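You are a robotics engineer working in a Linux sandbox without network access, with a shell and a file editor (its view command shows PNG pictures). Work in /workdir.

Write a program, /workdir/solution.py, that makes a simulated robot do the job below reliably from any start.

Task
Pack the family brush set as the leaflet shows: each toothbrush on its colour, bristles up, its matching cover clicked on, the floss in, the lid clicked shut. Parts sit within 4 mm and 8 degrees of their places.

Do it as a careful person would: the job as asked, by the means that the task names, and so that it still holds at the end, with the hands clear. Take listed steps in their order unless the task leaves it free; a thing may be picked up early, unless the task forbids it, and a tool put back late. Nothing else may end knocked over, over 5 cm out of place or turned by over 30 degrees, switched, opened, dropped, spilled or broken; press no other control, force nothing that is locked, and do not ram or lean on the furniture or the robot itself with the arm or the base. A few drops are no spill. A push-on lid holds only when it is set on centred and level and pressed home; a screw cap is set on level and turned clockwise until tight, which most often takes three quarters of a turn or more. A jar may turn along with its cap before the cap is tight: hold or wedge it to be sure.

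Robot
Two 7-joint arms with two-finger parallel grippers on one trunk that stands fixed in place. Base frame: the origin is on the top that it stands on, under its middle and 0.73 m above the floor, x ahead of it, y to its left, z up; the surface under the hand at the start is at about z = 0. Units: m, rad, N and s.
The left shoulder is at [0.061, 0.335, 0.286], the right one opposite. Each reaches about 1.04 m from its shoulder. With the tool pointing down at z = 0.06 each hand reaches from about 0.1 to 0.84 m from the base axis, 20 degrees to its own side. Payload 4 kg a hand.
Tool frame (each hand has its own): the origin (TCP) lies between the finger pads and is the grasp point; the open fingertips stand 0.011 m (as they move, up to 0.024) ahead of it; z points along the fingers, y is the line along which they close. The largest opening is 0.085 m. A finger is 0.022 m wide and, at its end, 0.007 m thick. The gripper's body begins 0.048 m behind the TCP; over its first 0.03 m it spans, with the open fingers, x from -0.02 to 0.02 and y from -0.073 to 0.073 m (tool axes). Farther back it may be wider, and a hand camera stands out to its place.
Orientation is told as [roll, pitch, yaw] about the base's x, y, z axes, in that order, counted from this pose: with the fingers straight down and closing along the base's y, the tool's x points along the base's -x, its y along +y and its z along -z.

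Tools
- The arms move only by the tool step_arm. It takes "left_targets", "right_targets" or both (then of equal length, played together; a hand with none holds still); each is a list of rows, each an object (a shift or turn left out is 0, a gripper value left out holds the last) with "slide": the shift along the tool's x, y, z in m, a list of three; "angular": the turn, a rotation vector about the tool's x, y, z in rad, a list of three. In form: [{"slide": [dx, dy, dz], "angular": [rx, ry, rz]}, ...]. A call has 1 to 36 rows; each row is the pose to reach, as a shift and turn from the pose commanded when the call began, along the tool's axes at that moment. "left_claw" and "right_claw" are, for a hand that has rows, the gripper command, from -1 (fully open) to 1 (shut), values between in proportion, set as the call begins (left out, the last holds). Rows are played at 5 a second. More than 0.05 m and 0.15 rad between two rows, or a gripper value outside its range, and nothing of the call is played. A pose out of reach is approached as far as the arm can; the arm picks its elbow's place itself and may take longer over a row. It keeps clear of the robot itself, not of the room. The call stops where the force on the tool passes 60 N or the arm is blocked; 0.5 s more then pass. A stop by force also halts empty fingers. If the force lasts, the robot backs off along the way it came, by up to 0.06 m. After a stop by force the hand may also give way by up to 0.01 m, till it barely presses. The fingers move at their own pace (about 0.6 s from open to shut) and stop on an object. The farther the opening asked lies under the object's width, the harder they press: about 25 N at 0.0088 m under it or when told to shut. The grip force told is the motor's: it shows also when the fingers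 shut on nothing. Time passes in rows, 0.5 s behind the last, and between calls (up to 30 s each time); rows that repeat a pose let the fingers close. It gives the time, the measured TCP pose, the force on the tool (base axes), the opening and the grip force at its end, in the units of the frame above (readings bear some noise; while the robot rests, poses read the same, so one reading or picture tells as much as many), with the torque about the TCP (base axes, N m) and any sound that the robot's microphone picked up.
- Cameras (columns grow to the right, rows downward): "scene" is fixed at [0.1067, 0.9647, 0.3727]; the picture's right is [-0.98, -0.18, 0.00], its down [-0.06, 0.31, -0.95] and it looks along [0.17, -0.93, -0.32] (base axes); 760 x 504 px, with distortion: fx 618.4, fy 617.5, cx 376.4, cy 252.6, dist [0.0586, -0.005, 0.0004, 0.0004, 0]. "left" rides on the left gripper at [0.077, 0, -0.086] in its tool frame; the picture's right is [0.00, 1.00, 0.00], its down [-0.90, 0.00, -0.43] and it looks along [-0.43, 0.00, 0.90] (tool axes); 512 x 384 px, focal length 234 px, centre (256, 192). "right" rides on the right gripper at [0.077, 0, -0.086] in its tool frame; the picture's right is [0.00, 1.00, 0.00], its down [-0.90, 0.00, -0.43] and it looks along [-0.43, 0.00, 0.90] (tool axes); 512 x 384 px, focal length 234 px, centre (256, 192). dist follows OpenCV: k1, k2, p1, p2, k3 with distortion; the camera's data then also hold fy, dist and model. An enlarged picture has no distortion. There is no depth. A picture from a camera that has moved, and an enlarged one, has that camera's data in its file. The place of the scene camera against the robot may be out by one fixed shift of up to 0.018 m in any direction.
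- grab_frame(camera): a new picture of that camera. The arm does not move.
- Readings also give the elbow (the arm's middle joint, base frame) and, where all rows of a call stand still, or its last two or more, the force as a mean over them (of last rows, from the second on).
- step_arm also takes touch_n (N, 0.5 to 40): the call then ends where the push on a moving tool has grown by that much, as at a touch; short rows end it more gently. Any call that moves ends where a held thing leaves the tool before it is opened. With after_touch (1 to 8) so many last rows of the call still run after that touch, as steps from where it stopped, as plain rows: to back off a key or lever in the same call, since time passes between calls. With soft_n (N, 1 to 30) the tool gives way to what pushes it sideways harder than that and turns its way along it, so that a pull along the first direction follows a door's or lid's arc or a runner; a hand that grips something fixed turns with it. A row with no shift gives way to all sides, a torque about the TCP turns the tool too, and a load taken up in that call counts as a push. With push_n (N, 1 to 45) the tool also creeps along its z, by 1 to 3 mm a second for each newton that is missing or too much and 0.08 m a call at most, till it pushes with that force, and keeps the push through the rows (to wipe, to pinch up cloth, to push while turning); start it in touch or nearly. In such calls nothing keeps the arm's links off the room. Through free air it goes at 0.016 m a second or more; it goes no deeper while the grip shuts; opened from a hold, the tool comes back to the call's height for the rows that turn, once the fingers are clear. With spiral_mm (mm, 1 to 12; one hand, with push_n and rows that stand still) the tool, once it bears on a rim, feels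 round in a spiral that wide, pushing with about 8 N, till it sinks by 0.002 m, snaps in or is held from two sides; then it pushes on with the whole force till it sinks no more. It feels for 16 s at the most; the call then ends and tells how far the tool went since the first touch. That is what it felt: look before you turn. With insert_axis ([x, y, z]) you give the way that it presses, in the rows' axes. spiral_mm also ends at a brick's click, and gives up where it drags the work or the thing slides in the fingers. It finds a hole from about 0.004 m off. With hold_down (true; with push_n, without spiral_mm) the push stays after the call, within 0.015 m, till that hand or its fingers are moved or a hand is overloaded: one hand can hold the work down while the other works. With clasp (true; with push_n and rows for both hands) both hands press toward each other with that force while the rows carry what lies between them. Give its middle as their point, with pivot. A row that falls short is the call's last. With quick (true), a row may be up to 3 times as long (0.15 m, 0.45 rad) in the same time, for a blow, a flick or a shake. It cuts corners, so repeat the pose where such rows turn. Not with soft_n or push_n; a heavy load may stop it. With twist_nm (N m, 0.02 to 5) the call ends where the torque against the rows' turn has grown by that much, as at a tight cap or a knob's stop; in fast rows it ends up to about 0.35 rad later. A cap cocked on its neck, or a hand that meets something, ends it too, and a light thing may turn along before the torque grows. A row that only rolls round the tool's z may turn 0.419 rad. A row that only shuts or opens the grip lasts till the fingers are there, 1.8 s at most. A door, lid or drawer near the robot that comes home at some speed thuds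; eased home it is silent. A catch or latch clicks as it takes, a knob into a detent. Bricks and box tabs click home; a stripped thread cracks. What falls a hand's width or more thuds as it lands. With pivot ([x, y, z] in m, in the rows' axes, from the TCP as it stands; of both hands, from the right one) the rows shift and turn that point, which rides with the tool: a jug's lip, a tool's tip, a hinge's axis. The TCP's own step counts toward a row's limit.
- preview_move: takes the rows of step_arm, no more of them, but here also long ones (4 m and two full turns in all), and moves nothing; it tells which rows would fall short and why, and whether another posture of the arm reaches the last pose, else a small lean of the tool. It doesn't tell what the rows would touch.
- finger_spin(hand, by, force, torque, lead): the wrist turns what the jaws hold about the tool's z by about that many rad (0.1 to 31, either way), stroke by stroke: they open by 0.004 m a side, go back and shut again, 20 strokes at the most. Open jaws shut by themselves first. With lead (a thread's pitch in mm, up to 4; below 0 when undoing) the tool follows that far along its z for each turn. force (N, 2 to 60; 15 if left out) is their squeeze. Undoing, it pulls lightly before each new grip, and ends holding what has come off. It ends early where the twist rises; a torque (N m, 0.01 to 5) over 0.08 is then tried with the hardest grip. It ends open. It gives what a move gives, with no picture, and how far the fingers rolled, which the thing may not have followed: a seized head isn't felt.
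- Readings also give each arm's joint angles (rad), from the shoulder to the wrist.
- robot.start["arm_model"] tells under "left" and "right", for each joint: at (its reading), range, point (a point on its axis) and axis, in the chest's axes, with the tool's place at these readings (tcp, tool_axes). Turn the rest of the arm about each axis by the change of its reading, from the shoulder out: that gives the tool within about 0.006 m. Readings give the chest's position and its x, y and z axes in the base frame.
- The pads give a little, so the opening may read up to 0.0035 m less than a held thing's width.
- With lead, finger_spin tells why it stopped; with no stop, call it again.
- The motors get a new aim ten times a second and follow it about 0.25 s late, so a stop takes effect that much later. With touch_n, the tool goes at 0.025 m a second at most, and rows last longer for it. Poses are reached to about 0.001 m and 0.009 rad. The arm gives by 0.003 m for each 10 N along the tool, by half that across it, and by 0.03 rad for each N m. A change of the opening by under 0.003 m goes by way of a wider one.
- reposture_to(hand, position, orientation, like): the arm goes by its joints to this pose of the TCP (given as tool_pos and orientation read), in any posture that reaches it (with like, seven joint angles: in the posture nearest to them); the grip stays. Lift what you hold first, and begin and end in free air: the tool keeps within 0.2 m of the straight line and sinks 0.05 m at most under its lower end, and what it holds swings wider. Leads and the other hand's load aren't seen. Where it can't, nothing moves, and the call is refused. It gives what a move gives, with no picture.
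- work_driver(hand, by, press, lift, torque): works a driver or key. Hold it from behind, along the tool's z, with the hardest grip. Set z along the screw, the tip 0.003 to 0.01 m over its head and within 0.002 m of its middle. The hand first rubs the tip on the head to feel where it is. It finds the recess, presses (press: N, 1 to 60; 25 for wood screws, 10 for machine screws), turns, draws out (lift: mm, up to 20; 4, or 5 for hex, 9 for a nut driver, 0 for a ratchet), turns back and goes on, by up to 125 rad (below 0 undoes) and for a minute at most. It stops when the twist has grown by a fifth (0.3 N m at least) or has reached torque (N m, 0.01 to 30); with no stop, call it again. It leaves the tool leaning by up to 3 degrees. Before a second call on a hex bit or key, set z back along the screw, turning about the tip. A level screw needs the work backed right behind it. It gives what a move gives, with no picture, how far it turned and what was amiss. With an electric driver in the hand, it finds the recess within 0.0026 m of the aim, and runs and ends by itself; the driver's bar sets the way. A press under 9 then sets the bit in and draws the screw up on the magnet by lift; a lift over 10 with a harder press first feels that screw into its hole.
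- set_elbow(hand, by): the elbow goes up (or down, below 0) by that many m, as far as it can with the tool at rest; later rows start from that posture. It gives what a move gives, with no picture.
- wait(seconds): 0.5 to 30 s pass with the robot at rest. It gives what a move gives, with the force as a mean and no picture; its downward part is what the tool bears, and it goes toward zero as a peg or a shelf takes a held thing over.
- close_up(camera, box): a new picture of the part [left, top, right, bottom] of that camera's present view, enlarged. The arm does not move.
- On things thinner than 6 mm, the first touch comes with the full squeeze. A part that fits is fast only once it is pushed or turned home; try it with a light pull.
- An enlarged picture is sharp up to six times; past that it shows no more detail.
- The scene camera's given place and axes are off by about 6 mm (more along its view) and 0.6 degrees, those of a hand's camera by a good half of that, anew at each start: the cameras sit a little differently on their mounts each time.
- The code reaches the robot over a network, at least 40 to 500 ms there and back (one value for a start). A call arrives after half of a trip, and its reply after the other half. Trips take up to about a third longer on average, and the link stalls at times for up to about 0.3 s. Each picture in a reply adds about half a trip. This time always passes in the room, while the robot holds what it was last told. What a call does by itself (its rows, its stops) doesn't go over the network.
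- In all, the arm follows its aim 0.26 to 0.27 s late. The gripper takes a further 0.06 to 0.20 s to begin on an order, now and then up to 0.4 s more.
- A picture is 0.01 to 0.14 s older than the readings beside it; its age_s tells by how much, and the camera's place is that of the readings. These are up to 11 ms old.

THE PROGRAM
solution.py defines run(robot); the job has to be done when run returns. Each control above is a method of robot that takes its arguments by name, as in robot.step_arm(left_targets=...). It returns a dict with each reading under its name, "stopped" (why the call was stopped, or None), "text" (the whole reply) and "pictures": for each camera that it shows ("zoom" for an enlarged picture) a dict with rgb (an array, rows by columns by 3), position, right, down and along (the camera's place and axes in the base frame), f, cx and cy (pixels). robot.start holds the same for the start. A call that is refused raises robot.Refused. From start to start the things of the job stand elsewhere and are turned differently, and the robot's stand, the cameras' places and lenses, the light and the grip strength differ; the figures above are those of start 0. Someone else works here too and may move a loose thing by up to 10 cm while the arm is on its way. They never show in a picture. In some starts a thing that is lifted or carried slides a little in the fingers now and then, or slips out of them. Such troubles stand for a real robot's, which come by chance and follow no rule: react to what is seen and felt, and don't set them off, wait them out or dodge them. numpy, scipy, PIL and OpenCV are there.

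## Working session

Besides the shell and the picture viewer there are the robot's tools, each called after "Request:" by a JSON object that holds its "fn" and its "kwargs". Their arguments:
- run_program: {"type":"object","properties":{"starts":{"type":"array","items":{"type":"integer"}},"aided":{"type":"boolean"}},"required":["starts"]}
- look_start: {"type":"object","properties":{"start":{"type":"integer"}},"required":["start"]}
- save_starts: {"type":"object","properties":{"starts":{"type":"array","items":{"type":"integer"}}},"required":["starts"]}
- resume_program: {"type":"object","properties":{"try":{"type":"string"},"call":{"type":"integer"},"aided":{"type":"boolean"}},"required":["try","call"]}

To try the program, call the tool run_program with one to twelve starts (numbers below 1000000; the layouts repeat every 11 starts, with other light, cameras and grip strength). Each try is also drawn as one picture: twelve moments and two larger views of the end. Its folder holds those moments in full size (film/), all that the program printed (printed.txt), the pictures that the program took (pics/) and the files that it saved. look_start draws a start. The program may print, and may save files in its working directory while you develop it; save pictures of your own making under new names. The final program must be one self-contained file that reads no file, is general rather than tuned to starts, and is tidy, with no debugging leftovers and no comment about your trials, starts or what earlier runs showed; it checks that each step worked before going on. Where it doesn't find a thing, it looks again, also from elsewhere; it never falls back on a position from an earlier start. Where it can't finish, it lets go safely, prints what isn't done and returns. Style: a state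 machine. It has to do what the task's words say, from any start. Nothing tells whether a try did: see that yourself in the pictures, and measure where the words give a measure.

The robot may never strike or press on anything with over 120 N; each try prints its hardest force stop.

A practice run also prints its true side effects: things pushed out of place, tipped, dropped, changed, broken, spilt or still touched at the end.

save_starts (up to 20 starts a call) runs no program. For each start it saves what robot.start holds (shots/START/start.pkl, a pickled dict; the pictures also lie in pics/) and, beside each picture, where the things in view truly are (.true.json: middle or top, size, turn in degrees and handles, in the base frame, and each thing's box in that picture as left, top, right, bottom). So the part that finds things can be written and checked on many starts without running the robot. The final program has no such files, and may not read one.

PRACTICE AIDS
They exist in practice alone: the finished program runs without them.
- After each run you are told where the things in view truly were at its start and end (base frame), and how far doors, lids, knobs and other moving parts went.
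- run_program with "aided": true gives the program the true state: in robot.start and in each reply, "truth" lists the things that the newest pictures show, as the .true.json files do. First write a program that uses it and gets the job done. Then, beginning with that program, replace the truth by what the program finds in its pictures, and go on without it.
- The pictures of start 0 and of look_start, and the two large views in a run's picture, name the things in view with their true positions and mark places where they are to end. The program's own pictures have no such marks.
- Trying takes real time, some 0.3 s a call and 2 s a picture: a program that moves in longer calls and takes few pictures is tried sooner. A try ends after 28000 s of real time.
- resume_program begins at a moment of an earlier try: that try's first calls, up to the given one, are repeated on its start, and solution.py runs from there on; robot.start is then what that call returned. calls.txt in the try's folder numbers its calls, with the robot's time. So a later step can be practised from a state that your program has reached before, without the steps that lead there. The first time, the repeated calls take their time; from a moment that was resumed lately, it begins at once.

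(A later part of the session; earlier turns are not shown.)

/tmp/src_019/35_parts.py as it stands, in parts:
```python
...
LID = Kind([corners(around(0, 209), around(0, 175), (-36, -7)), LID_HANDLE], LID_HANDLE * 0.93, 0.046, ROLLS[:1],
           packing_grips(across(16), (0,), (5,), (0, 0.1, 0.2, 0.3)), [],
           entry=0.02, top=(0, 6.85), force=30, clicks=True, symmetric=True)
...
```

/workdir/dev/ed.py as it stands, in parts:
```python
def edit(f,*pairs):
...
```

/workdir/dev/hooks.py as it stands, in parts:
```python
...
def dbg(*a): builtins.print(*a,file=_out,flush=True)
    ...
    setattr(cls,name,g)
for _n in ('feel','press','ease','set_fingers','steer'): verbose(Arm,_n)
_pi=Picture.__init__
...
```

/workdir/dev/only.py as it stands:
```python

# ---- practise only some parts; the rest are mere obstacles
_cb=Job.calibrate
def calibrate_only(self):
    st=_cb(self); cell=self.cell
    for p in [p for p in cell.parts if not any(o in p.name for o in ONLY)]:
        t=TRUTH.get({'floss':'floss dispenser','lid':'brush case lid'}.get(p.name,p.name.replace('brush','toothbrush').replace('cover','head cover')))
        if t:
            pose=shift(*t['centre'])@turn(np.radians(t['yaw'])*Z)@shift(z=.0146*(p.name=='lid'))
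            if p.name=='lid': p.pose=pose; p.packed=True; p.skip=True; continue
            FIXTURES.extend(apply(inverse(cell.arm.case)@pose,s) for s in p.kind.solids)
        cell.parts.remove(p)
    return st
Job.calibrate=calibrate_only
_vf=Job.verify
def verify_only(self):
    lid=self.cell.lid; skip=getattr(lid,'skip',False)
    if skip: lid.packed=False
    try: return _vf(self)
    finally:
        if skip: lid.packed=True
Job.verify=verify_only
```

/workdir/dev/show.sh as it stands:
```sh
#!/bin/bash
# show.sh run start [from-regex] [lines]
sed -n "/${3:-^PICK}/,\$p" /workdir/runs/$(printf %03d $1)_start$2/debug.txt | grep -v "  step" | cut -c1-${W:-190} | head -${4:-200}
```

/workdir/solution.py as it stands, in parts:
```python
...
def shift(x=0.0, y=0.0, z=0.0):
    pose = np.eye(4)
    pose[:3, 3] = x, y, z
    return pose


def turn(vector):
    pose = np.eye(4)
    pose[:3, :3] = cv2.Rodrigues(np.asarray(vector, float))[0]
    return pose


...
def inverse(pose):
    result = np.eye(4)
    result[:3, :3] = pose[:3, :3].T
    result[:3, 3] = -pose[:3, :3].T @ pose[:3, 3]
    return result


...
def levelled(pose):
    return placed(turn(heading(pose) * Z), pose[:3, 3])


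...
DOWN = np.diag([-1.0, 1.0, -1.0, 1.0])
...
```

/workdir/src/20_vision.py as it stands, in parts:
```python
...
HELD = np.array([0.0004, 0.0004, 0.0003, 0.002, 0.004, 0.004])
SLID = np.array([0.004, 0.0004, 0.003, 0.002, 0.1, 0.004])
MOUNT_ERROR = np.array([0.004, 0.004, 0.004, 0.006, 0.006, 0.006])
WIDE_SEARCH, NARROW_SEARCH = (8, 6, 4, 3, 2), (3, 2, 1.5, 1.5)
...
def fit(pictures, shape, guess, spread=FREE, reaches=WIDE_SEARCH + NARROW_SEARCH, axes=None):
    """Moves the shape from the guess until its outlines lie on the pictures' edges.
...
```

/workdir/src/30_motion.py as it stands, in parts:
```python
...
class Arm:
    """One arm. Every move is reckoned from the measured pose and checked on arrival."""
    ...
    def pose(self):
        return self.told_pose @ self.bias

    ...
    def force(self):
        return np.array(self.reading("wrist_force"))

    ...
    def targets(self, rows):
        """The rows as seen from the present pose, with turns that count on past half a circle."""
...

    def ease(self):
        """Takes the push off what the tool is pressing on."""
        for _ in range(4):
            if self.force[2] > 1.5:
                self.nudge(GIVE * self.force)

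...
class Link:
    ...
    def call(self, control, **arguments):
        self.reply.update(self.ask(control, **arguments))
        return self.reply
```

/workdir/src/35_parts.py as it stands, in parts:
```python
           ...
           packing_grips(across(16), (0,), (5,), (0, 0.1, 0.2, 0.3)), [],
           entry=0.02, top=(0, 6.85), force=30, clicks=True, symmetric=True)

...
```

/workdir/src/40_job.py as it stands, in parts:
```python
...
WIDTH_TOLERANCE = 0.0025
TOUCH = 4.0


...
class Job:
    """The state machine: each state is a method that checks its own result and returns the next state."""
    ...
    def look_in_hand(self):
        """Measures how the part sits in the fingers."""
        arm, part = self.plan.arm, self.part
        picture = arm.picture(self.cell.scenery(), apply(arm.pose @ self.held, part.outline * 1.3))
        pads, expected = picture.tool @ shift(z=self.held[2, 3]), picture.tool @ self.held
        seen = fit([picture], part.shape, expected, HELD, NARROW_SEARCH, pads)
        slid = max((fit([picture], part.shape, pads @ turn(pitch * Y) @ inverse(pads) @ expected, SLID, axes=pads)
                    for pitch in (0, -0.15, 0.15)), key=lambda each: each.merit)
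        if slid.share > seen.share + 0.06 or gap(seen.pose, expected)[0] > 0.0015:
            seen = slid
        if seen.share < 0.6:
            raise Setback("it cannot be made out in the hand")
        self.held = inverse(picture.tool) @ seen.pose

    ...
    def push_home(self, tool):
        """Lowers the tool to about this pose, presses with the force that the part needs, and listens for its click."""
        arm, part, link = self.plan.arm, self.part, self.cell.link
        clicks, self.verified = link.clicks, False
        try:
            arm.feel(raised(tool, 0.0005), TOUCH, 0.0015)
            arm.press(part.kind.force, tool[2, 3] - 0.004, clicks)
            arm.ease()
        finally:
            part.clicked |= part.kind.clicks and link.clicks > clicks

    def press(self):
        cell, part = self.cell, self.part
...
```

```bash
cd /workdir; cat /tmp/l5.py; echo ------; cat /tmp/l6.py; echo; W=200 dev/show.sh 21 14 | head -60; grep -A60 "^SEAT lid" runs/021_start14/debug.txt | cut -c1-170 | head -70
```

```text
from lib import *
np.set_printoptions(precision=2); R={}
V={'old':(False,SLID),'g1.5':(True,np.array([.0015,.0004,.005,.002,.1,.004])),'g0.8':(True,np.array([.0008,.0004,.005,.002,.06,.004]))}
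for d in sorted(glob.glob('/workdir/runs/01[89]_*')+glob.glob('/workdir/runs/021_*')):
    n,st=int(d.split('/')[-1][:3]),int(d.split('start')[1]); r=Run(n,st); seen=set()
    for l in r.log:
        if l['what']=='look_in_hand' and l['pics'][0] not in seen:
            seen.add(l['pics'][0]); p=r.pic(l['pics'][0]); t=true_of([p],l['name']); ex=l['guesses'][0]; part=part_of(l['name'])
            if not t: continue
            off=np.array([0,0,14.6]) if l['name']=='lid' else np.zeros(3)
            def err(f): return [*((inverse(f.pose)@np.r_[t['centre'],1])[:3]*1e3+off),np.degrees(tilt(f.pose))-t['tilt'],f.share]
            held=fit([p],part.shape,ex,HELD,NARROW_SEARCH,l['axes']); row={'held':err(held),'moved':gap(held.pose,ex)[0]}
            for k,(g,sp) in V.items():
                pads=levelled(l['axes']@DOWN) if g else l['axes']
                row[k]=err(max((fit([p],part.shape,pads@turn(a*Y)@inverse(pads)@ex,sp,axes=pads) for a in (0,-.15,.15)),key=lambda f:f.merit))
            R[n,st,l['name'],l['pics'][0]]=row
pickle.dump(R,open('/tmp/inhand.pkl','wb'))
------
import pickle,numpy as np
np.set_printoptions(precision=2,suppress=True,linewidth=200)
R=pickle.load(open('/tmp/inhand.pkl','rb'))
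for kind in ('brush','cover','floss','lid'):
    rows=[(k,v) for k,v in R.items() if k[2].endswith(kind)]
    for name in ['held']+[k for k in rows[0][1] if k not in('held','moved')]:
        for rule in ('always','if') if name!='held' else ('always',):
            E=np.array([v[name] if rule=='always' or v[name][4]>v['held'][4]+.06 or v['moved']>.0015 else v['held'] for k,v in rows])
            print(kind,len(rows),name,rule,'rms',np.sqrt((E[:,:4]**2).mean(0)),'max',np.abs(E[:,:4]).max(0),'share',E[:,4].min().round(2))

PICK lid call 102 t 157
   plan right cost 1.2 grip [ 7.1 -0.  21.1] z [-0.3, 0.0, -0.96] x [0.96, -0.0, -0.3] w 16 open 32 SEAT (4 calls)
   pick lid pics [21] [ 0. -1. -0.] rot [ 0.  -0.   0.3] share 0.86/118 TRUE [ 248. -380.   30.] yaw -164.0 tilt 4 bias [-0.4  0.2  0.2]
SEAT lid call 114 t 175
   wide 22 [272.9 -30.5  77.6] yaw 90.1 tilt 0.3 TRUE [273. -31.  63.] yaw -90.0 tilt 3
   wide 23 [273.1 -31.  107.8] yaw 90.0 tilt 0.3 TRUE [273. -31.  93.] yaw -90.0 tilt 3
   in hand: chosen [ 0.3  0.3 -0.3] rot [-0.  -2.2 -0. ] ['0.59', '0.90', '0.87', '0.97'] slid [ 0.3  0.3 -0.3] rot [-0.  -2.2 -0. ] pic 24 est [273.6 -29.5  78.9] yaw 90.0 tilt 2.3 TRUE [274. -30.  6
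SEARCH lid call 136 t 201
   examine lid pics [25, 26, 27] seat[-1.   0.  -0.5] rot [ 0.   0.  -0.2] share 0.87/285 TRUE [276. -31.  36.] yaw -90.0 tilt 0
FINISH lid call 146 t 208
   unwind left [1.36, -0.284, 2.323, 1.581, 0.209, 1.368, -0.18] [-1.068, 0.229, 0.049, 1.555, -0.007, 1.36, -0.002] 8
!! The set is packed and the lid has clicked shut.
calls 153 pics 28 clock 224.8 real 228
SEAT lid call 114 t 175
   wide 22 [272.9 -30.5  77.6] yaw 90.1 tilt 0.3 TRUE [273. -31.  63.] yaw -90.0 tilt 3
   wide 23 [273.1 -31.  107.8] yaw 90.0 tilt 0.3 TRUE [273. -31.  93.] yaw -90.0 tilt 3
   in hand: chosen [ 0.3  0.3 -0.3] rot [-0.  -2.2 -0. ] ['0.59', '0.90', '0.87', '0.97'] slid [ 0.3  0.3 -0.3] rot [-0.  -2.2 -0. ] pic 24 est [273.6 -29.5  78.9] yaw 90
      step feel [275.9 -21.7  70.4]
      step 125 [276.2 -21.6  73. ] F [-0.5  0.2  1.2] w 15.8 stopped in row 15 (right hand) 
      step 126 [276.2 -21.4  72.8] F [-0.6  0.   1.7] w 15.8  
      step 127 [275.9 -20.9  72.2] F [-1.4  0.2  4. ] w 15.8  
      step 128 [276. -21.  72.] F [-1.5  1.1  4.2] w 15.8  
      step 129 [275.9 -21.   72. ] F [-0.3  1.1  6.9] w 15.8  
      step 130 [276.  -21.   71.9] F [-2.6  0.5 10.4] w 15.8  
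      step 131 [276.  -21.1  71.7] F [-2.1  1.8 13.4] w 15.8  
      step 132 [275.6 -20.8  71. ] F [-2.7  2.4 13.8] w 15.8  snap
      step 133 [275.5 -20.9  71. ] F [-1.1  4.5  2.8] w 15.8  
      step 134 [275.6 -20.9  71. ] F [-0.8  2.5 -0.2] w 15.8  
      step 135 [275.4 -22.1  71.1] F [ 0.4 -0.2 -0.5] w 19.8  
SEARCH lid call 136 t 201
   examine lid pics [25, 26, 27] seat[-1.   0.  -0.5] rot [ 0.   0.  -0.2] share 0.87/285 TRUE [276. -31.  36.] yaw -90.0 tilt 0
FINISH lid call 146 t 208
   unwind left [1.36, -0.284, 2.323, 1.581, 0.209, 1.368, -0.18] [-1.068, 0.229, 0.049, 1.555, -0.007, 1.36, -0.002] 8
!! The set is packed and the lid has clicked shut.
calls 153 pics 28 clock 224.8 real 228
```

```bash
cd /workdir; for s in 14 18 21; do echo == $s; grep -A26 -m1 "^SEAT lid" runs/019_start$s/debug.txt | cut -c1-200; done
```

```text
== 14
SEAT lid call 694 t 903
   in hand: chosen [ 4.4  0.5 -6.1] rot [-0.  -7.  -0.1] ['0.25', '0.55', '0.48', '0.92'] slid [ 4.4  0.5 -6.1] rot [-0.  -7.  -0.1] pic 118 est [271.8 -26.2  72.9] yaw 90.3 tilt 7.1 TRUE [272. -30.  
      step feel [275.9 -22.2  77.2]
      step 701 [276.2 -21.4  87.1] F [-0.7  0.  -1.8] w 15.7 stopped in row 10 (right hand) 
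      step 702 [276.3 -21.5  86.4] F [-1.1  0.6 -0.1] w 15.7  
      step 703 [276.2 -21.2  86.3] F [-0.4  0.1  2.3] w 15.7  
      step 704 [276.2 -21.1  86.2] F [-1.8 -0.2  5.4] w 15.7  
      step 705 [276.2 -21.   86.2] F [-1.3 -0.2  6.8] w 15.7  
      step 706 [276.2 -21.   86.1] F [-1.9 -0.4  9.9] w 15.7  
      step 707 [276.3 -21.   86.1] F [-3.1 -0.4 14.2] w 15.7  
      step 708 [276.2 -21.   86. ] F [-0.4 -0.2 16.1] w 15.7  
      step 709 [276.2 -20.9  86. ] F [-0.9 -0.3 20. ] w 15.7  
      step 710 [275.9 -20.8  85.4] F [-1.6 -1.1 22.4] w 15.7  
      step 711 [275.8 -20.8  84.9] F [-0.9  0.7 22.2] w 15.7  
      step 712 [275.8 -20.9  84.9] F [-0.5  1.3 23. ] w 15.7  
      step 713 [276.  -20.5  84.7] F [-2.5 -0.8 26.8] w 15.7  
      step 714 [276.  -20.5  84.6] F [-2.1  0.8 29.4] w 15.7  
      step 715 [276.  -20.8  81.3] F [-2.1  1.6 24.4] w 15.7  
      step 716 [275.9 -21.   80.6] F [-1.9  1.6 25.7] w 15.7  
      step 717 [276.  -21.1  80.4] F [-4.5 -0.1 27.1] w 15.7  
      step 718 [276.  -21.3  80.1] F [-2.4  1.1 28.3] w 15.7  
      step 719 [276.  -21.4  79.8] F [-1.6  0.9 31.2] w 15.7  
      step 720 [276.2 -21.8  79.9] F [-0.6  1.1  5.1] w 15.7  
      SHORT the right arm fell short by 12 mm and 0.00 rad from [275.9 -21.9  79.4] yaw 89.5 tilt 156.0 to [275.7 -21.8  91.9] yaw 89.5 tilt 156.0 at [276.1 -22.3  79.5] yaw 89.7 tilt 156.1 2 rows q [
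!! Could not put it in its place and press it home (lid): the right arm fell short by 12 mm and 0.00 rad
RECOVER lid call 720 t 934
      step feel [276.2 -21.8  20.4]
== 18
SEAT lid call 636 t 909
   in hand: chosen [ 1.2  0.2 -2.3] rot [0.  1.1 0. ] ['0.61', '0.90', '0.93', '0.90'] slid [ 1.2  0.2 -2.3] rot [0.  1.1 0. ] pic 105 est [225.  118.8  76.3] yaw -89.8 tilt 1.2 TRUE [225. 121.  64.] 
      step feel [225.2 118.6  71.5]
      step 644 [225.2 118.6  74.4] F [-0.5 -1.1  1.1] w 15.8 stopped in row 15 (right hand) 
      step 645 [224.9 119.1  74. ] F [ 0.4 -2.3  3.7] w 15.8  
      step 646 [224.9 119.1  74. ] F [0.3 0.1 3.1] w 15.8  
      step 647 [225.  119.1  74. ] F [-0.2 -1.8  7. ] w 15.8  
      step 648 [225.  119.1  73.9] F [-1.  -2.1  9.4] w 15.8  
      step 649 [225.2 119.2  74. ] F [-0.8 -1.8 12.1] w 15.8  
      step 650 [225.3 119.2  74. ] F [-1.3 -1.2 13.7] w 15.8  
      step 651 [225.4 119.3  73.9] F [-0.3 -4.4 17.9] w 15.8  
      step 652 [225.4 119.4  73.9] F [-1.  -0.9 16.3] w 15.8  
      step 653 [225.4 119.4  73.8] F [-1.5  0.3 19.2] w 15.8  
      step 654 [225.4 119.4  73.8] F [-0.6 -0.7 19.4] w 15.8  
      step 655 [225.5 119.4  73.7] F [-2.3 -1.4 22.6] w 15.8  
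      step 656 [225.5 119.4  73.7] F [-2.8 -1.5 26.6] w 15.8  
      step 657 [225.6 119.5  73.7] F [-2.  -2.3 28.5] w 15.8  
      step 658 [225.6 119.5  73.6] F [-2.7 -1.1 27.9] w 15.8  
      step 659 [225.6 119.5  73.5] F [-1.1 -0.9 29.6] w 15.8  
      step 660 [225.6 119.6  73.5] F [-1.8 -1.9 30.8] w 15.8  
      step 661 [224.1 115.2  70.5] F [1.2 0.4 4.6] w 15.8  
      SHORT the right arm fell short by 16 mm and 0.00 rad from [225.7 119.2  73.3] yaw 89.8 tilt 174.0 to [225.5 118.9  85.6] yaw 89.8 tilt 174.0 at [224.2 114.8  70.3] yaw 89.8 tilt 174.2 2 rows q [
!! Could not put it in its place and press it home (lid): the right arm fell short by 16 mm and 0.00 rad
RECOVER lid call 661 t 942
      step feel [224.1 115.2  20.2]
      step 662 [224.1 115.1  70.8] F [ 1.7  2.5 -0.3] w 15.8 stopped in row 3 (right hand): 
      step 663 [223.  112.5  70.5] F [-0.6 -0.5 -0.1] w 19.8  
== 21
SEAT lid call 639 t 833
   in hand: chosen [ 0.5 -0.1 -0.8] rot [0.  3.8 0. ] ['0.64', '0.89', '0.89', '0.89'] slid [ 0.5 -0.1 -0.8] rot [0.  3.8 0. ] pic 114 est [275.4 170.1  78. ] yaw -89.7 tilt 3.5 TRUE [275. 172.  64.] 
      step feel [275.6 170.9  67.7]
      step 648 [275.7 172.3  73.5] F [-0.1 -1.   1.8] w 16.0 stopped in row 13 (right hand) 
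      step 649 [275.7 172.5  73.5] F [ 0.9 -0.9  1.7] w 16.0  
      step 650 [275.7 172.5  73.1] F [-1.2 -0.3  3.4] w 16.0  
      step 651 [275.7 172.8  72.4] F [-0.4 -0.2  3.9] w 16.0  
      step 652 [275.7 172.9  72.4] F [-0.1 -0.5  7.1] w 16.0  
      step 653 [275.7 172.9  72.4] F [-0.5 -1.1  8.4] w 16.0  
      step 654 [275.7 173.   72.4] F [-0.7 -0.2  9.4] w 16.0  
      step 655 [275.7 173.   72.3] F [-0.8 -1.4 11.1] w 16.0  
      step 656 [275.8 173.   72.3] F [-1.5  0.5 13.7] w 16.0  
      step 657 [275.8 173.   72.3] F [-0.1  0.3 15. ] w 16.0  
      step 658 [275.8 173.   72.3] F [-0.8 -0.4 16.3] w 16.0  
      step 659 [275.8 173.   72.3] F [-1.2 -1.2 17.5] w 16.0  
      step 660 [275.8 173.1  72.3] F [-1.  -0.2 20.4] w 16.0  
      step 661 [275.8 173.   72.3] F [ 0.1  0.2 21.7] w 16.0  
      step 662 [275.8 173.1  72.2] F [-0.3 -0.8 23.6] w 16.0  
      step 663 [275.8 173.   72.2] F [-0.8  0.9 25. ] w 16.0  
      step 664 [275.9 173.   72.2] F [-1.3  1.2 27.3] w 16.0  
      step 665 [275.9 173.   72.1] F [-1.4  0.  28.1] w 16.0  
      step 666 [275.8 173.   71.9] F [-0.5 -0.1 28.4] w 16.0  
      step 667 [275.9 172.8  71.2] F [-0.3  0.1 29.6] w 16.0  
      step 668 [275.9 173.   69.8] F [-1.4  0.3 29.8] w 16.0  
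      step 669 [275.9 173.   69.8] F [-1.2 -0.4 32.4] w 16.0  
      step 670 [275.8 172.3  69.6] F [-0.5  3.8 11. ] w 16.0  
      SHORT the right arm fell short by 13 mm and 0.00 rad from [276.1 172.8  69.6] yaw 89.9 tilt 176.9 to [275.9 172.8  82.6] yaw 89.9 tilt 176.9 at [276.  172.1  69.4] yaw 89.9 tilt 176.9 2 rows q [
```

```bash
cd /workdir; for d in runs/018_* runs/019_* runs/021_*; do echo "$d $(grep -A30 -m1 '^SEAT lid' $d/debug.txt | grep '      step' | awk '/feel/{gsub(/[][]/," "); z0=$5; next} {gsub(/[][]/," "); printf "%.1f/%.0f%s ", $5-z0+0.5, $9, ($0~/snap/?"*":"")}')"; done | cut -c1-220
```

```text
runs/018_start0 
runs/018_start1 98.2/-1 0.1/0 0.3/0 7.7/0 7.9/3 7.2/3 6.5/2 5.3/4 5.0/6 5.0/8 4.9/10 4.9/13 4.8/14 4.7/16 4.6/18 4.5/19 4.4/21 
runs/018_start10 
runs/018_start2 1.4/1 1.2/2 1.0/4 0.9/7 0.9/9 0.9/12 0.8/14 -0.1/17* -0.1/-1 -0.6/0 
runs/018_start3 2.7/-2 2.2/1 1.8/4 0.9/4 0.8/5 0.6/9 -0.5/13* 0.5/-2 0.6/0 
runs/018_start4 1.7/1 1.3/2 1.2/5 1.4/8 1.4/11 1.3/13 1.2/16 0.1/18* 0.2/1 0.1/0 
runs/018_start5 96.7/-0 0.4/-1 0.4/0 3.3/1 3.1/3 2.4/3 1.6/4 0.3/4 0.0/6 0.0/6 -0.3/11 -0.4/12 -1.4/12* -1.4/3 -1.4/1 -1.6/-1 
runs/018_start6 
runs/018_start7 3.8/-1 3.3/0 2.3/1 2.1/3 1.8/4 0.8/6 0.4/6 0.1/7 -0.2/10 -0.2/12 -0.3/14 -0.4/15 -1.5/15* -1.5/5 -0.9/1 -2.0/0 
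runs/018_start8 2.1/0 1.9/2 1.9/2 1.2/4 0.7/7 -0.3/8* -0.2/0 -0.1/0 
runs/018_start9 8.3/-0 8.2/2 7.4/2 7.2/3 5.9/4 5.9/6 5.9/9 5.8/11 5.8/13 5.7/15 5.6/14 5.5/17 5.4/19 2.0/15* 2.0/5 2.0/2 2.0/1 2.0/-0 
runs/019_start11 2.2/2 0.8/3 0.3/4 0.3/6 0.1/8 0.0/10 0.0/12 -0.1/13 -0.2/15 -1.0/14* -1.0/6 -0.9/4 -1.0/1 -1.7/-1 
runs/019_start12 10.4/-0 10.2/3 9.8/4 9.5/5 9.3/5 7.8/5 3.3/-0 2.4/-2 0.4/0 -0.1/1 0.1/5 0.1/3 0.0/6 0.0/8 0.0/9 -0.1/11 -0.1/12 -0.1/13 -1.2/13* -1.1/5 -1.1/2 -1.1/2 -1.1/1 -2.4/0 
runs/019_start13 2.7/-0 2.3/3 1.7/5 1.1/5 0.4/7 0.2/10 0.0/13 -1.0/13* -0.7/2 -0.5/0 -0.5/0 
runs/019_start14 10.4/-2 9.7/-0 9.6/2 9.5/5 9.5/7 9.4/10 9.4/14 9.3/16 9.3/20 8.7/22 8.2/22 8.2/23 8.0/27 7.9/29 4.6/24 3.9/26 3.7/27 3.4/28 3.1/31 3.2/5 60.3/1 59.7/1 
runs/019_start15 2.2/1 2.1/3 2.1/6 2.0/8 2.0/10 1.9/16 0.9/15* 1.0/0 1.3/1 
runs/019_start16 2.1/0 2.0/2 2.0/5 1.9/7 1.9/10 1.6/10 1.5/12 0.9/12* 0.7/5 0.8/1 0.8/0 
runs/019_start17 2.5/-0 2.4/3 2.4/4 2.3/7 2.3/10 2.2/15 1.1/14* 1.2/0 1.0/0 
runs/019_start18 3.4/1 3.0/4 3.0/3 3.0/7 2.9/9 3.0/12 3.0/14 2.9/18 2.9/16 2.8/19 2.8/19 2.7/23 2.7/27 2.7/28 2.6/28 2.5/30 2.5/31 -0.5/5 51.1/-0 50.8/-0 
runs/019_start19 1.3/1 1.0/2 1.1/3 0.3/5 0.3/4 0.2/6 0.1/9 -0.8/12* -0.7/3 -0.6/-2 -0.6/-0 
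runs/019_start20 2.9/0 2.9/2 2.8/3 2.8/8 2.8/6 2.7/10 2.7/11 2.6/13 2.3/15 1.5/16* 1.5/7 1.6/1 0.3/-0 
runs/019_start21 6.3/2 6.3/2 5.9/3 5.2/4 5.2/7 5.2/8 5.2/9 5.1/11 5.1/14 5.1/15 5.1/16 5.1/18 5.1/20 5.1/22 5.0/24 5.0/25 5.0/27 4.9/28 4.7/28 4.0/30 2.6/30 2.6/32 2.4/11 50.1/0 
runs/021_start1 3.1/1 3.0/2 2.8/4 1.0/4 0.7/8 0.6/9 -0.6/13* 0.1/-2 0.5/-1 
runs/021_start12 2.4/1 2.3/0 2.1/7 2.0/8 2.0/11 1.9/14 1.1/14* 1.1/0 0.9/0 
runs/021_start14 3.1/1 2.9/2 2.3/4 2.1/4 2.1/7 2.0/10 1.8/13 1.1/14* 1.1/3 1.1/-0 1.2/-0 
runs/021_start18 2.1/-1 1.8/2 1.7/6 1.7/8 1.6/12 1.6/16 0.7/16* 1.1/-2 1.1/1 
runs/021_start19 2.1/2 1.6/3 1.6/4 1.4/11 1.4/10 1.3/12 0.4/12* 0.5/3 0.5/1 0.1/-0 
runs/021_start21 2.2/1 2.2/2 1.7/2 1.7/4 0.7/4 0.4/4 0.3/7 0.2/10 0.1/12 -0.7/12* -0.7/3 -0.7/3 -0.8/0 -0.9/-1 
```

```bash
cd /workdir; cat > /tmp/e1.py <<'EOF'
from ed import edit
edit('src/20_vision.py',("SLID = np.array([0.004, 0.0004, 0.003, 0.002, 0.1, 0.004])","SLID = np.array([0.0015, 0.0004, 0.005, 0.002, 0.1, 0.004])"))
edit('src/40_job.py',('''        seen = fit([picture], part.shape, expected, HELD, NARROW_SEARCH, pads)
        slid = max((fit([picture], part.shape, pads @ turn(pitch * Y) @ inverse(pads) @ expected, SLID, axes=pads)
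''','''        seen = fit([picture], part.shape, expected, HELD, NARROW_SEARCH, pads)
        plumb = levelled(pads @ DOWN)
        slid = max((fit([picture], part.shape, plumb @ turn(pitch * Y) @ inverse(plumb) @ expected, SLID, axes=plumb)
'''),
('"""Measures how the part sits in the fingers."""','"""Measures how the part sits in the fingers: as it was gripped, or sunk and pivoted under its weight."""'),
('''            arm.press(part.kind.force, tool[2, 3] - 0.004, clicks)
            arm.ease()
''','''            arm.press(part.kind.force, tool[2, 3] - 0.004, clicks)
            arm.ease()
            if part.kind is LID and link.clicks == clicks:
                arm.feel_round(LID_ON_RIM_FORCE)
                arm.ease()
'''),
("TOUCH = 4.0\n","TOUCH, LID_ON_RIM_FORCE = 4.0, 28.0\n"))
edit('src/35_parts.py',("entry=0.02, top=(0, 6.85), force=30,","entry=0.02, top=(0, 6.85), force=20,"))
edit('src/30_motion.py',('''    def ease(self):
''','''    def feel_round(self, force):
        """Feels for the way down in a small spiral, and then pushes straight down with the force."""
        self.link.call("step_arm", **self.targets([self.pose] * 2), push_n=force, spiral_mm=6,
                       insert_axis=(-self.pose[2, :3]).tolist())

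    def ease(self):
'''))
EOF
./py /tmp/e1.py
sed -i "s/for _n in ('feel','press','ease','set_fingers','steer')/for _n in ('feel','press','ease','set_fingers','steer','feel_round')/" dev/hooks.py
cat > dev/inject_lid.py <<'EOF'

# ---- a wrong in-hand estimate on the first attempt
_lh2=Job.look_in_hand; RNG=np.random.default_rng(); DONE=[0]
def look_wrong(self):
    _lh2(self)
    if self.part.kind is LID and DONE[0]<TIMES:
        DONE[0]+=1; a=RNG.uniform(0,2*np.pi); d=OFF*np.array([np.cos(a),np.sin(a),0]); self.held=self.held@shift(*d); dbg('   INJECTED',d*1e3)
Job.look_in_hand=look_wrong
_fr=Arm.feel_round
def feel_round(self,f):
    _fr(self,f); dbg('   SPIRAL',self.link.reply['text'][:400].replace('\n',' | '))
Arm.feel_round=feel_round
EOF
./build; cat dev/only.py dev/inject_lid.py >> solution.py; echo "ONLY=['lid']; OFF=.0035; TIMES=1" >> solution.py; python -m py_compile solution.py
```

```text
(no output)
```

Request:
{"fn": "run_program", "kwargs": {"starts": [14,18,21,19,12,1], "aided": true}}

```text
start 14: the program ran to its end; ended at 241 s after 155 calls; force stops 0; side effects: none; picture: runs/022_start14/film.png
truly, at the start (base frame, m): blue toothbrush middle [0.265, 0.229, 0.026], turned -90.0 degrees; pink toothbrush middle [0.365, 0.229, 0.026], turned -90.0 degrees; green toothbrush middle [0.215, 0.229, 0.026], turned -90.0 degrees; orange toothbrush middle [0.315, 0.229, 0.026], turned -90.0 degrees; blue head cover middle [0.455, -0.054, 0.015], turned -135.0 degrees; pink head cover middle [0.386, -0.226, 0.017], turned 69.0 degrees; green head cover middle [0.465, -0.226, 0.01], turned 110.0 degrees; orange head cover middle [0.466, 0.199, 0.01], turned 102.0 degrees; brush case lid middle [0.248, -0.38, 0.03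], turned -164.0 degrees; brush case middle [0.275, -0.03, 0.019], turned -90.0 degrees; brush set board middle [0.31, -0.03, 0.012], turned -90.0 degrees; brush set leaflet middle [0.603, 0.039, 0.133], turned -94.0 degrees
truly, at the end (base frame, m): blue toothbrush middle [0.265, 0.229, 0.026], turned -90.0 degrees; pink toothbrush middle [0.365, 0.229, 0.026], turned -90.0 degrees; green toothbrush middle [0.215, 0.229, 0.026], turned -90.0 degrees; orange toothbrush middle [0.315, 0.229, 0.026], turned -90.0 degrees; floss dispenser middle [0.145, 0.144, 0.014], turned 148.0 degrees; blue head cover middle [0.455, -0.054, 0.015], turned -135.0 degrees; pink head cover middle [0.386, -0.226, 0.017], turned 69.0 degrees; green head cover middle [0.465, -0.226, 0.01], turned 110.0 degrees; orange head cover middle [0.466, 0.199, 0.01], turned 102.0 degrees; brush case lid middle [0.275, -0.031, 0.036], turned -90.0 degrees; blue plug middle [0.258, 0.672, 0.006], turned -90.0 degrees; slip printer middle [0.425, 0.74, 0.064], turned -90.0 degrees
The set is packed and the lid has clicked shut.

start 18: the program ran to its end; ended at 233 s after 146 calls; force stops 0; side effects: none; picture: runs/022_start18/film.png
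truly, at the start (base frame, m): blue toothbrush middle [0.215, 0.379, 0.026], turned -90.0 degrees; pink toothbrush middle [0.315, 0.379, 0.026], turned -90.0 degrees; green toothbrush middle [0.165, 0.379, 0.026], turned -90.0 degrees; orange toothbrush middle [0.265, 0.379, 0.026], turned -90.0 degrees; floss dispenser middle [0.382, 0.339, 0.019], turned -115.0 degrees; blue head cover middle [0.41, 0.175, 0.013], turned 35.0 degrees; pink head cover middle [0.359, -0.025, 0.017], turned 151.0 degrees; green head cover middle [0.414, 0.127, 0.011], turned -44.0 degrees; orange head cover middle [0.372, 0.456, 0.017], turned -44.0 degrees; brush case lid middle [0.193, -0.116, 0.032], turned -169.0 degrees; brush set leaflet middle [0.557, 0.148, 0.133], turned -87.0 degrees; brush set board middle [0.26, 0.12, 0.012], turned -90.0 degrees; brush case middle [0.225, 0.12, 0.019], turned -90.0 degrees; slip printer middle [0.375, 0.89, 0.064], turned -90.0 degrees
truly, at the end (base frame, m): blue toothbrush middle [0.215, 0.379, 0.026], turned -90.0 degrees; pink toothbrush middle [0.315, 0.379, 0.026], turned -90.0 degrees; green toothbrush middle [0.165, 0.379, 0.026], turned -90.0 degrees; orange toothbrush middle [0.265, 0.379, 0.026], turned -90.0 degrees; floss dispenser middle [0.382, 0.339, 0.019], turned -115.0 degrees; blue head cover middle [0.41, 0.175, 0.013], turned 35.0 degrees; pink head cover middle [0.359, -0.025, 0.017], turned 151.0 degrees; green head cover middle [0.414, 0.127, 0.011], turned -44.0 degrees; orange head cover middle [0.372, 0.456, 0.017], turned -44.0 degrees; brush case lid middle [0.226, 0.12, 0.036], turned 90.0 degrees
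The set is packed and the lid has clicked shut.

start 21: the program ran to its end; ended at 168 s after 129 calls; force stops 0; side effects: none; picture: runs/022_start21/film.png
truly, at the start (base frame, m): blue toothbrush middle [0.265, 0.429, 0.026], turned -90.0 degrees; pink toothbrush middle [0.365, 0.429, 0.026], turned -90.0 degrees; green toothbrush middle [0.215, 0.429, 0.026], turned -90.0 degrees; orange toothbrush middle [0.315, 0.429, 0.026], turned -90.0 degrees; floss dispenser middle [0.172, 0.471, 0.019], turned 107.0 degrees; blue head cover middle [0.229, -0.144, 0.017], turned 131.0 degrees; pink head cover middle [0.465, 0.446, 0.011], turned -60.0 degrees; green head cover middle [0.435, 0.388, 0.017], turned -12.0 degrees; orange head cover middle [0.302, 0.038, 0.017], turned -13.0 degrees; brush case lid middle [0.358, -0.119, 0.032], turned -89.0 degrees; brush case middle [0.275, 0.17, 0.019], turned -90.0 degrees; brush set board middle [0.31, 0.17, 0.012], turned -90.0 degrees; brush set leaflet middle [0.613, 0.217, 0.133], turned -90.0 degrees
truly, at the end (base frame, m): blue toothbrush middle [0.265, 0.429, 0.026], turned -90.0 degrees; pink toothbrush middle [0.365, 0.429, 0.026], turned -90.0 degrees; green toothbrush middle [0.215, 0.429, 0.026], turned -90.0 degrees; orange toothbrush middle [0.315, 0.429, 0.026], turned -90.0 degrees; floss dispenser middle [0.172, 0.471, 0.019], turned 107.0 degrees; blue head cover middle [0.229, -0.144, 0.017], turned 131.0 degrees; pink head cover middle [0.465, 0.446, 0.011], turned -60.0 degrees; green head cover middle [0.435, 0.388, 0.017], turned -12.0 degrees; orange head cover middle [0.302, 0.038, 0.017], turned -13.0 degrees; brush case lid middle [0.274, 0.17, 0.036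], turned -90.0 degrees
The set is packed and the lid has clicked shut.

start 19: the program ran to its end; ended at 239 s after 152 calls; force stops 0; side effects: none; picture: runs/022_start19/film.png
truly, at the start (base frame, m): blue toothbrush middle [0.265, 0.329, 0.026], turned -90.0 degrees; pink toothbrush middle [0.365, 0.329, 0.026], turned -90.0 degrees; green toothbrush middle [0.215, 0.329, 0.026], turned -90.0 degrees; orange toothbrush middle [0.315, 0.329, 0.026], turned -90.0 degrees; floss dispenser middle [0.461, 0.148, 0.016], turned -103.0 degrees; blue head cover middle [0.412, 0.31, 0.017], turned -88.0 degrees; pink head cover middle [0.418, 0.415, 0.017], turned -43.0 degrees; green head cover middle [0.456, -0.058, 0.015], turned 45.0 degrees; orange head cover middle [0.439, -0.141, 0.017], turned -4.0 degrees; brush case lid middle [0.244, -0.273, 0.031], turned 80.0 degrees; slip printer middle [0.425, 0.84, 0.064], turned -90.0 degrees; brush set board middle [0.31, 0.07, 0.012], turned -90.0 degrees; brush case middle [0.275, 0.07, 0.019], turned -90.0 degrees; blue plug middle [0.258, 0.772, 0.006], turned -90.0 degrees; brush set leaflet middle [0.61, 0.146, 0.133], turned -90.0 degrees
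truly, at the end (base frame, m): blue toothbrush middle [0.265, 0.329, 0.026], turned -90.0 degrees; pink toothbrush middle [0.365, 0.329, 0.026], turned -90.0 degrees; green toothbrush middle [0.215, 0.329, 0.026], turned -90.0 degrees; orange toothbrush middle [0.315, 0.329, 0.026], turned -90.0 degrees; floss dispenser middle [0.461, 0.148, 0.016], turned -103.0 degrees; blue head cover middle [0.412, 0.31, 0.017], turned -88.0 degrees; pink head cover middle [0.418, 0.415, 0.017], turned -43.0 degrees; green head cover middle [0.456, -0.058, 0.015], turned 45.0 degrees; orange head cover middle [0.439, -0.141, 0.017], turned -4.0 degrees; brush case lid middle [0.274, 0.071, 0.036], turned 90.0 degrees; blue plug middle [0.258, 0.772, 0.006], turned -90.0 degrees; slip printer middle [0.425, 0.84, 0.064], turned -90.0 degrees
The set is packed and the lid has clicked shut.

start 12: the program ran to its end; ended at 204 s after 139 calls; force stops 0; side effects: none; picture: runs/022_start12/film.png
truly, at the start (base frame, m): blue toothbrush middle [0.265, 0.429, 0.026], turned -90.0 degrees; pink toothbrush middle [0.365, 0.429, 0.026], turned -90.0 degrees; green toothbrush middle [0.215, 0.429, 0.026], turned -90.0 degrees; orange toothbrush middle [0.315, 0.429, 0.026], turned -90.0 degrees; floss dispenser middle [0.085, 0.231, 0.009], turned -175.0 degrees; blue head cover middle [0.42, 0.084, 0.017], turned 29.0 degrees; pink head cover middle [0.455, 0.171, 0.015], turned 133.0 degrees; green head cover middle [0.281, 0.304, 0.017], turned -176.0 degrees; orange head cover middle [0.428, 0.422, 0.017], turned 103.0 degrees; brush case lid middle [0.331, -0.159, 0.032], turned 30.0 degrees; brush set board middle [0.31, 0.17, 0.012], turned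 -90.0 degrees; brush case middle [0.275, 0.17, 0.019], turned -90.0 degrees; brush set leaflet middle [0.603, 0.283, 0.133], turned -88.0 degrees; slip printer middle [0.425, 0.94, 0.064], turned -90.0 degrees
truly, at the end (base frame, m): blue toothbrush middle [0.265, 0.429, 0.026], turned -90.0 degrees; pink toothbrush middle [0.365, 0.429, 0.026], turned -90.0 degrees; green toothbrush middle [0.215, 0.429, 0.026], turned -90.0 degrees; orange toothbrush middle [0.315, 0.429, 0.026], turned -90.0 degrees; floss dispenser middle [0.085, 0.231, 0.009], turned -175.0 degrees; blue head cover middle [0.42, 0.084, 0.017], turned 29.0 degrees; pink head cover middle [0.455, 0.171, 0.015], turned 133.0 degrees; green head cover middle [0.281, 0.304, 0.017], turned -176.0 degrees; orange head cover middle [0.428, 0.422, 0.017], turned 103.0 degrees; brush case lid middle [0.276, 0.17, 0.036], turned 90.0 degrees; blue plug middle [0.258, 0.872, 0.006], turned -90.0 degrees; slip printer middle [0.425, 0.94, 0.064], turned -90.0 degrees
The set is packed and the lid has clicked shut.

start 1: the program ran to its end; ended at 205 s after 143 calls; force stops 0; side effects: none; picture: runs/022_start1/film.png
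truly, at the start (base frame, m): blue toothbrush middle [0.265, 0.429, 0.026], turned -90.0 degrees; pink toothbrush middle [0.365, 0.429, 0.026], turned -90.0 degrees; green toothbrush middle [0.215, 0.429, 0.026], turned -90.0 degrees; orange toothbrush middle [0.315, 0.429, 0.026], turned -90.0 degrees; floss dispenser middle [0.085, 0.231, 0.009], turned -175.0 degrees; blue head cover middle [0.42, 0.084, 0.017], turned 29.0 degrees; pink head cover middle [0.455, 0.171, 0.015], turned 133.0 degrees; green head cover middle [0.281, 0.304, 0.017], turned -176.0 degrees; orange head cover middle [0.428, 0.422, 0.017], turned 103.0 degrees; brush case lid middle [0.331, -0.159, 0.032], turned 30.0 degrees; brush set leaflet middle [0.603, 0.283, 0.133], turned -88.0 degrees; brush set board middle [0.31, 0.17, 0.012], turned -90.0 degrees; brush case middle [0.275, 0.17, 0.019], turned -90.0 degrees; slip printer middle [0.425, 0.94, 0.064], turned -90.0 degrees
truly, at the end (base frame, m): blue toothbrush middle [0.265, 0.429, 0.026], turned -90.0 degrees; pink toothbrush middle [0.365, 0.429, 0.026], turned -90.0 degrees; green toothbrush middle [0.215, 0.429, 0.026], turned -90.0 degrees; orange toothbrush middle [0.315, 0.429, 0.026], turned -90.0 degrees; floss dispenser middle [0.085, 0.231, 0.009], turned -175.0 degrees; blue head cover middle [0.42, 0.084, 0.017], turned 29.0 degrees; pink head cover middle [0.455, 0.171, 0.015], turned 133.0 degrees; green head cover middle [0.281, 0.304, 0.017], turned -176.0 degrees; orange head cover middle [0.428, 0.422, 0.017], turned 103.0 degrees; brush case lid middle [0.274, 0.171, 0.036], turned 90.0 degrees
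The set is packed and the lid has clicked shut.
```

```bash
cd /workdir; for s in 14 18 21 19 12 1; do echo == $s; sed -n '/^SEAT lid/,$p' runs/022_start$s/debug.txt | grep -v "in hand" | awk '/  step [0-9]/{n++; last=$0; if(n==1||/snap/||/spiral/)print; next} {if(last!="")print last; last=""; n=0; print}' | cut -c1-330; done
```

```text
== 14
SEAT lid call 114 t 178
   INJECTED [-3.2  1.4  0. ]
      step feel [277.2 -18.2  71.6]
      step 121 [277.7 -18.1  79.4] F [-0.3  0.2 -0.2] w 16.2 stopped in row 12 (right hand) 
      step 135 [274.2 -22.9  71. ] F [-1.1  0.4  0.4] w 16.2 stopped in row 2 (right hand): snap
      step 135 [274.2 -22.9  71. ] F [-1.1  0.4  0.4] w 16.2 stopped in row 2 (right hand): snap
   SPIRAL clock: 213.1 | left_tool_pos: [0.2395, 0.6876, 0.3227] | left_orientation: [-0.007, -0.003, -2.018] | left_wrist_force: [-0.8, 0.2, 0.7] | left_mean force: [-0.05, -0.01, 0.01] | left_wrist_torque: [-0.02, 0.02, 0.0] | left_grip_width: 0.0851 | left_grip_force: 0.0 | left_joint angles: [1.143, -0.415, 1.899, 1.58, 0.40
      step 136 [274.1 -22.9  70.9] F [ 0.1 -0.8 -0.5] w 20.0  
      step 136 [274.1 -22.9  70.9] F [ 0.1 -0.8 -0.5] w 20.0  
SEARCH lid call 137 t 216
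   examine lid pics [23, 24, 25] seat[-0.7  1.   1.5] rot [0.  0.  0.1] share 0.97/270 TRUE [275. -31.  36.] yaw -90.0 tilt 0
FINISH lid call 148 t 224
   unwind left [1.302, -0.304, 2.22, 1.574, 0.251, 1.389, -0.23] [-1.079, 0.227, 0.037, 1.557, -0.003, 1.358, -0.005] 8
!! The set is packed and the lid has clicked shut.
calls 155 pics 26 clock 240.9 real 245
== 18
SEAT lid call 109 t 181
   INJECTED [ 2.2 -2.7  0. ]
      step feel [227.5 118.2  69.1]
      step 116 [227.3 118.4  77.7] F [-0.3 -0.8 -0.9] w 16.1 stopped in row 12 (left hand): 
      step 127 [226.1 114.5  69.1] F [-0.4  0.4  2.5] w 16.1 stopped in row 2 (left hand):  snap
      step 127 [226.1 114.5  69.1] F [-0.4  0.4  2.5] w 16.1 stopped in row 2 (left hand):  snap
   SPIRAL clock: 208.9 | left_tool_pos: [0.2261, 0.1145, 0.0691] | left_orientation: [0.005, -0.134, 1.571] | left_wrist_force: [-0.4, 0.4, 2.5] | left_mean force: [-2.0, 0.42, 8.02] | left_wrist_torque: [0.22, -0.1, 0.1] | left_grip_width: 0.0161 | left_grip_force: 30.4 | left_joint angles: [0.723, 0.482, -0.347, 2.276, 0.417, 
      step 128 [226.1 114.6  69.4] F [ 0.2 -0.7 -2.2] w 16.1  
      step 129 [226.  114.6  70.5] F [ 0.4 -0.1 -0.1] w 19.8  
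SEARCH lid call 130 t 213
   examine lid pics [22, 23, 24] seat[0.5 0.8 1.5] rot [0. 0. 0.] share 1.00/339 TRUE [226. 120.  36.] yaw 90.0 tilt 0
FINISH lid call 141 t 223
!! The set is packed and the lid has clicked shut.
calls 146 pics 25 clock 232.8 real 234
== 21
SEAT lid call 97 t 127
   INJECTED [ 3.3 -1.1  0. ]
      step feel [274.1 164.7  69.3]
      step 104 [274.7 166.3  71.8] F [0.2 0.4 1.2] w 16.0 stopped in row 15 (left hand): 
      step 110 [274.7 166.8  70.6] F [ 0.3  2.6 15.1] w 16.0  snap
      step 112 [274.5 168.   70.4] F [0.4 0.1 0.1] w 20.0  
SEARCH lid call 113 t 149
   examine lid pics [22, 23, 24] seat[-0.1  1.   1.1] rot [0.  0.  0.2] share 1.00/286 TRUE [274. 170.  36.] yaw -90.0 tilt 0
FINISH lid call 123 t 156
!! The set is packed and the lid has clicked shut.
calls 129 pics 25 clock 167.8 real 179
== 19
SEAT lid call 118 t 195
   INJECTED [-1.  -3.3  0. ]
      step feel [272.3  72.   70.1]
      step 125 [272.6  71.6  72.6] F [-0.5  1.1 -0.7] w 16.0 stopped in row 15 (left hand): 
      step 134 [274.   71.4  68.7] F [ 2.7  0.8 14. ] w 16.0  snap
      step 136 [274.   72.3  68.5] F [ 0.2 -0.1 -0.6] w 19.9  
SEARCH lid call 137 t 222
   examine lid pics [23, 24, 25] seat[0.9 1.1 0.6] rot [ 0. -0. -0.] share 0.99/288 TRUE [274.  71.  36.] yaw 90.0 tilt 0
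FINISH lid call 147 t 229
!! The set is packed and the lid has clicked shut.
calls 152 pics 26 clock 238.6 real 237
== 12
SEAT lid call 99 t 149
   INJECTED [-0.4  3.5  0. ]
      step feel [279.1 168.3  69.7]
      step 106 [279.2 168.7  77.7] F [ 0.1 -0.5  0. ] w 15.9 stopped in row 13 (left hand): 
      step 118 [276.1 168.1  69.2] F [-10.2   0.1  16.7] w 15.9  snap
      step 120 [277.4 169.   69.7] F [0.5 0.3 0.4] w 19.8  
SEARCH lid call 121 t 179
   examine lid pics [22, 23, 24] seat[ 0.2 -0.8  0.9] rot [-0. -0. -0.] share 1.00/295 TRUE [276. 170.  36.] yaw 90.0 tilt 0
FINISH lid call 131 t 188
   unwind right [-0.387, 0.302, 0.969, 1.576, -0.253, 1.395, 0.272] [-1.087, 0.23, 0.031, 1.553, -0.01, 1.361, 0.01] 4
!! The set is packed and the lid has clicked shut.
calls 139 pics 25 clock 203.9 real 210
== 1
SEAT lid call 109 t 160
   INJECTED [-2.2 -2.8  0. ]
      step feel [272.6 172.8  69.7]
      step 116 [273.4 172.7  72.1] F [ 2.9 -0.6 -0.5] w 16.1 stopped in row 15 (left hand): 
      step 122 [274.2 171.9  68.8] F [ 1.4 -0.6 12.1] w 16.1  snap
      step 124 [274.2 172.   69. ] F [-0.4  0.9  0. ] w 20.2  
SEARCH lid call 125 t 182
   examine lid pics [22, 23, 24] seat[0.6 1.1 0.8] rot [ 0. -0. -0.] share 1.00/257 TRUE [274. 171.  36.] yaw 90.0 tilt 0
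FINISH lid call 135 t 190
   unwind right [-0.438, 0.279, 0.892, 1.581, -0.22, 1.381, 0.239] [-1.079, 0.229, 0.042, 1.553, -0.012, 1.361, 0.01] 4
!! The set is packed and the lid has clicked shut.
calls 143 pics 25 clock 204.8 real 207
```

```bash
cd /workdir; ./build; cat dev/only.py dev/inject_lid.py >> solution.py; echo "ONLY=['lid']; OFF=.012; TIMES=1" >> solution.py; python -m py_compile solution.py; sed -i "s/dbg('   SPIRAL',self.link.reply\['text'\]\[:400\].replace('\\\\n',' | '))/dbg('   SPIRAL',self.link.reply['stopped'])/" solution.py dev/inject_lid.py; grep SPIRAL solution.py
```

```text
    _fr(self,f); dbg('   SPIRAL',self.link.reply['stopped'])
```

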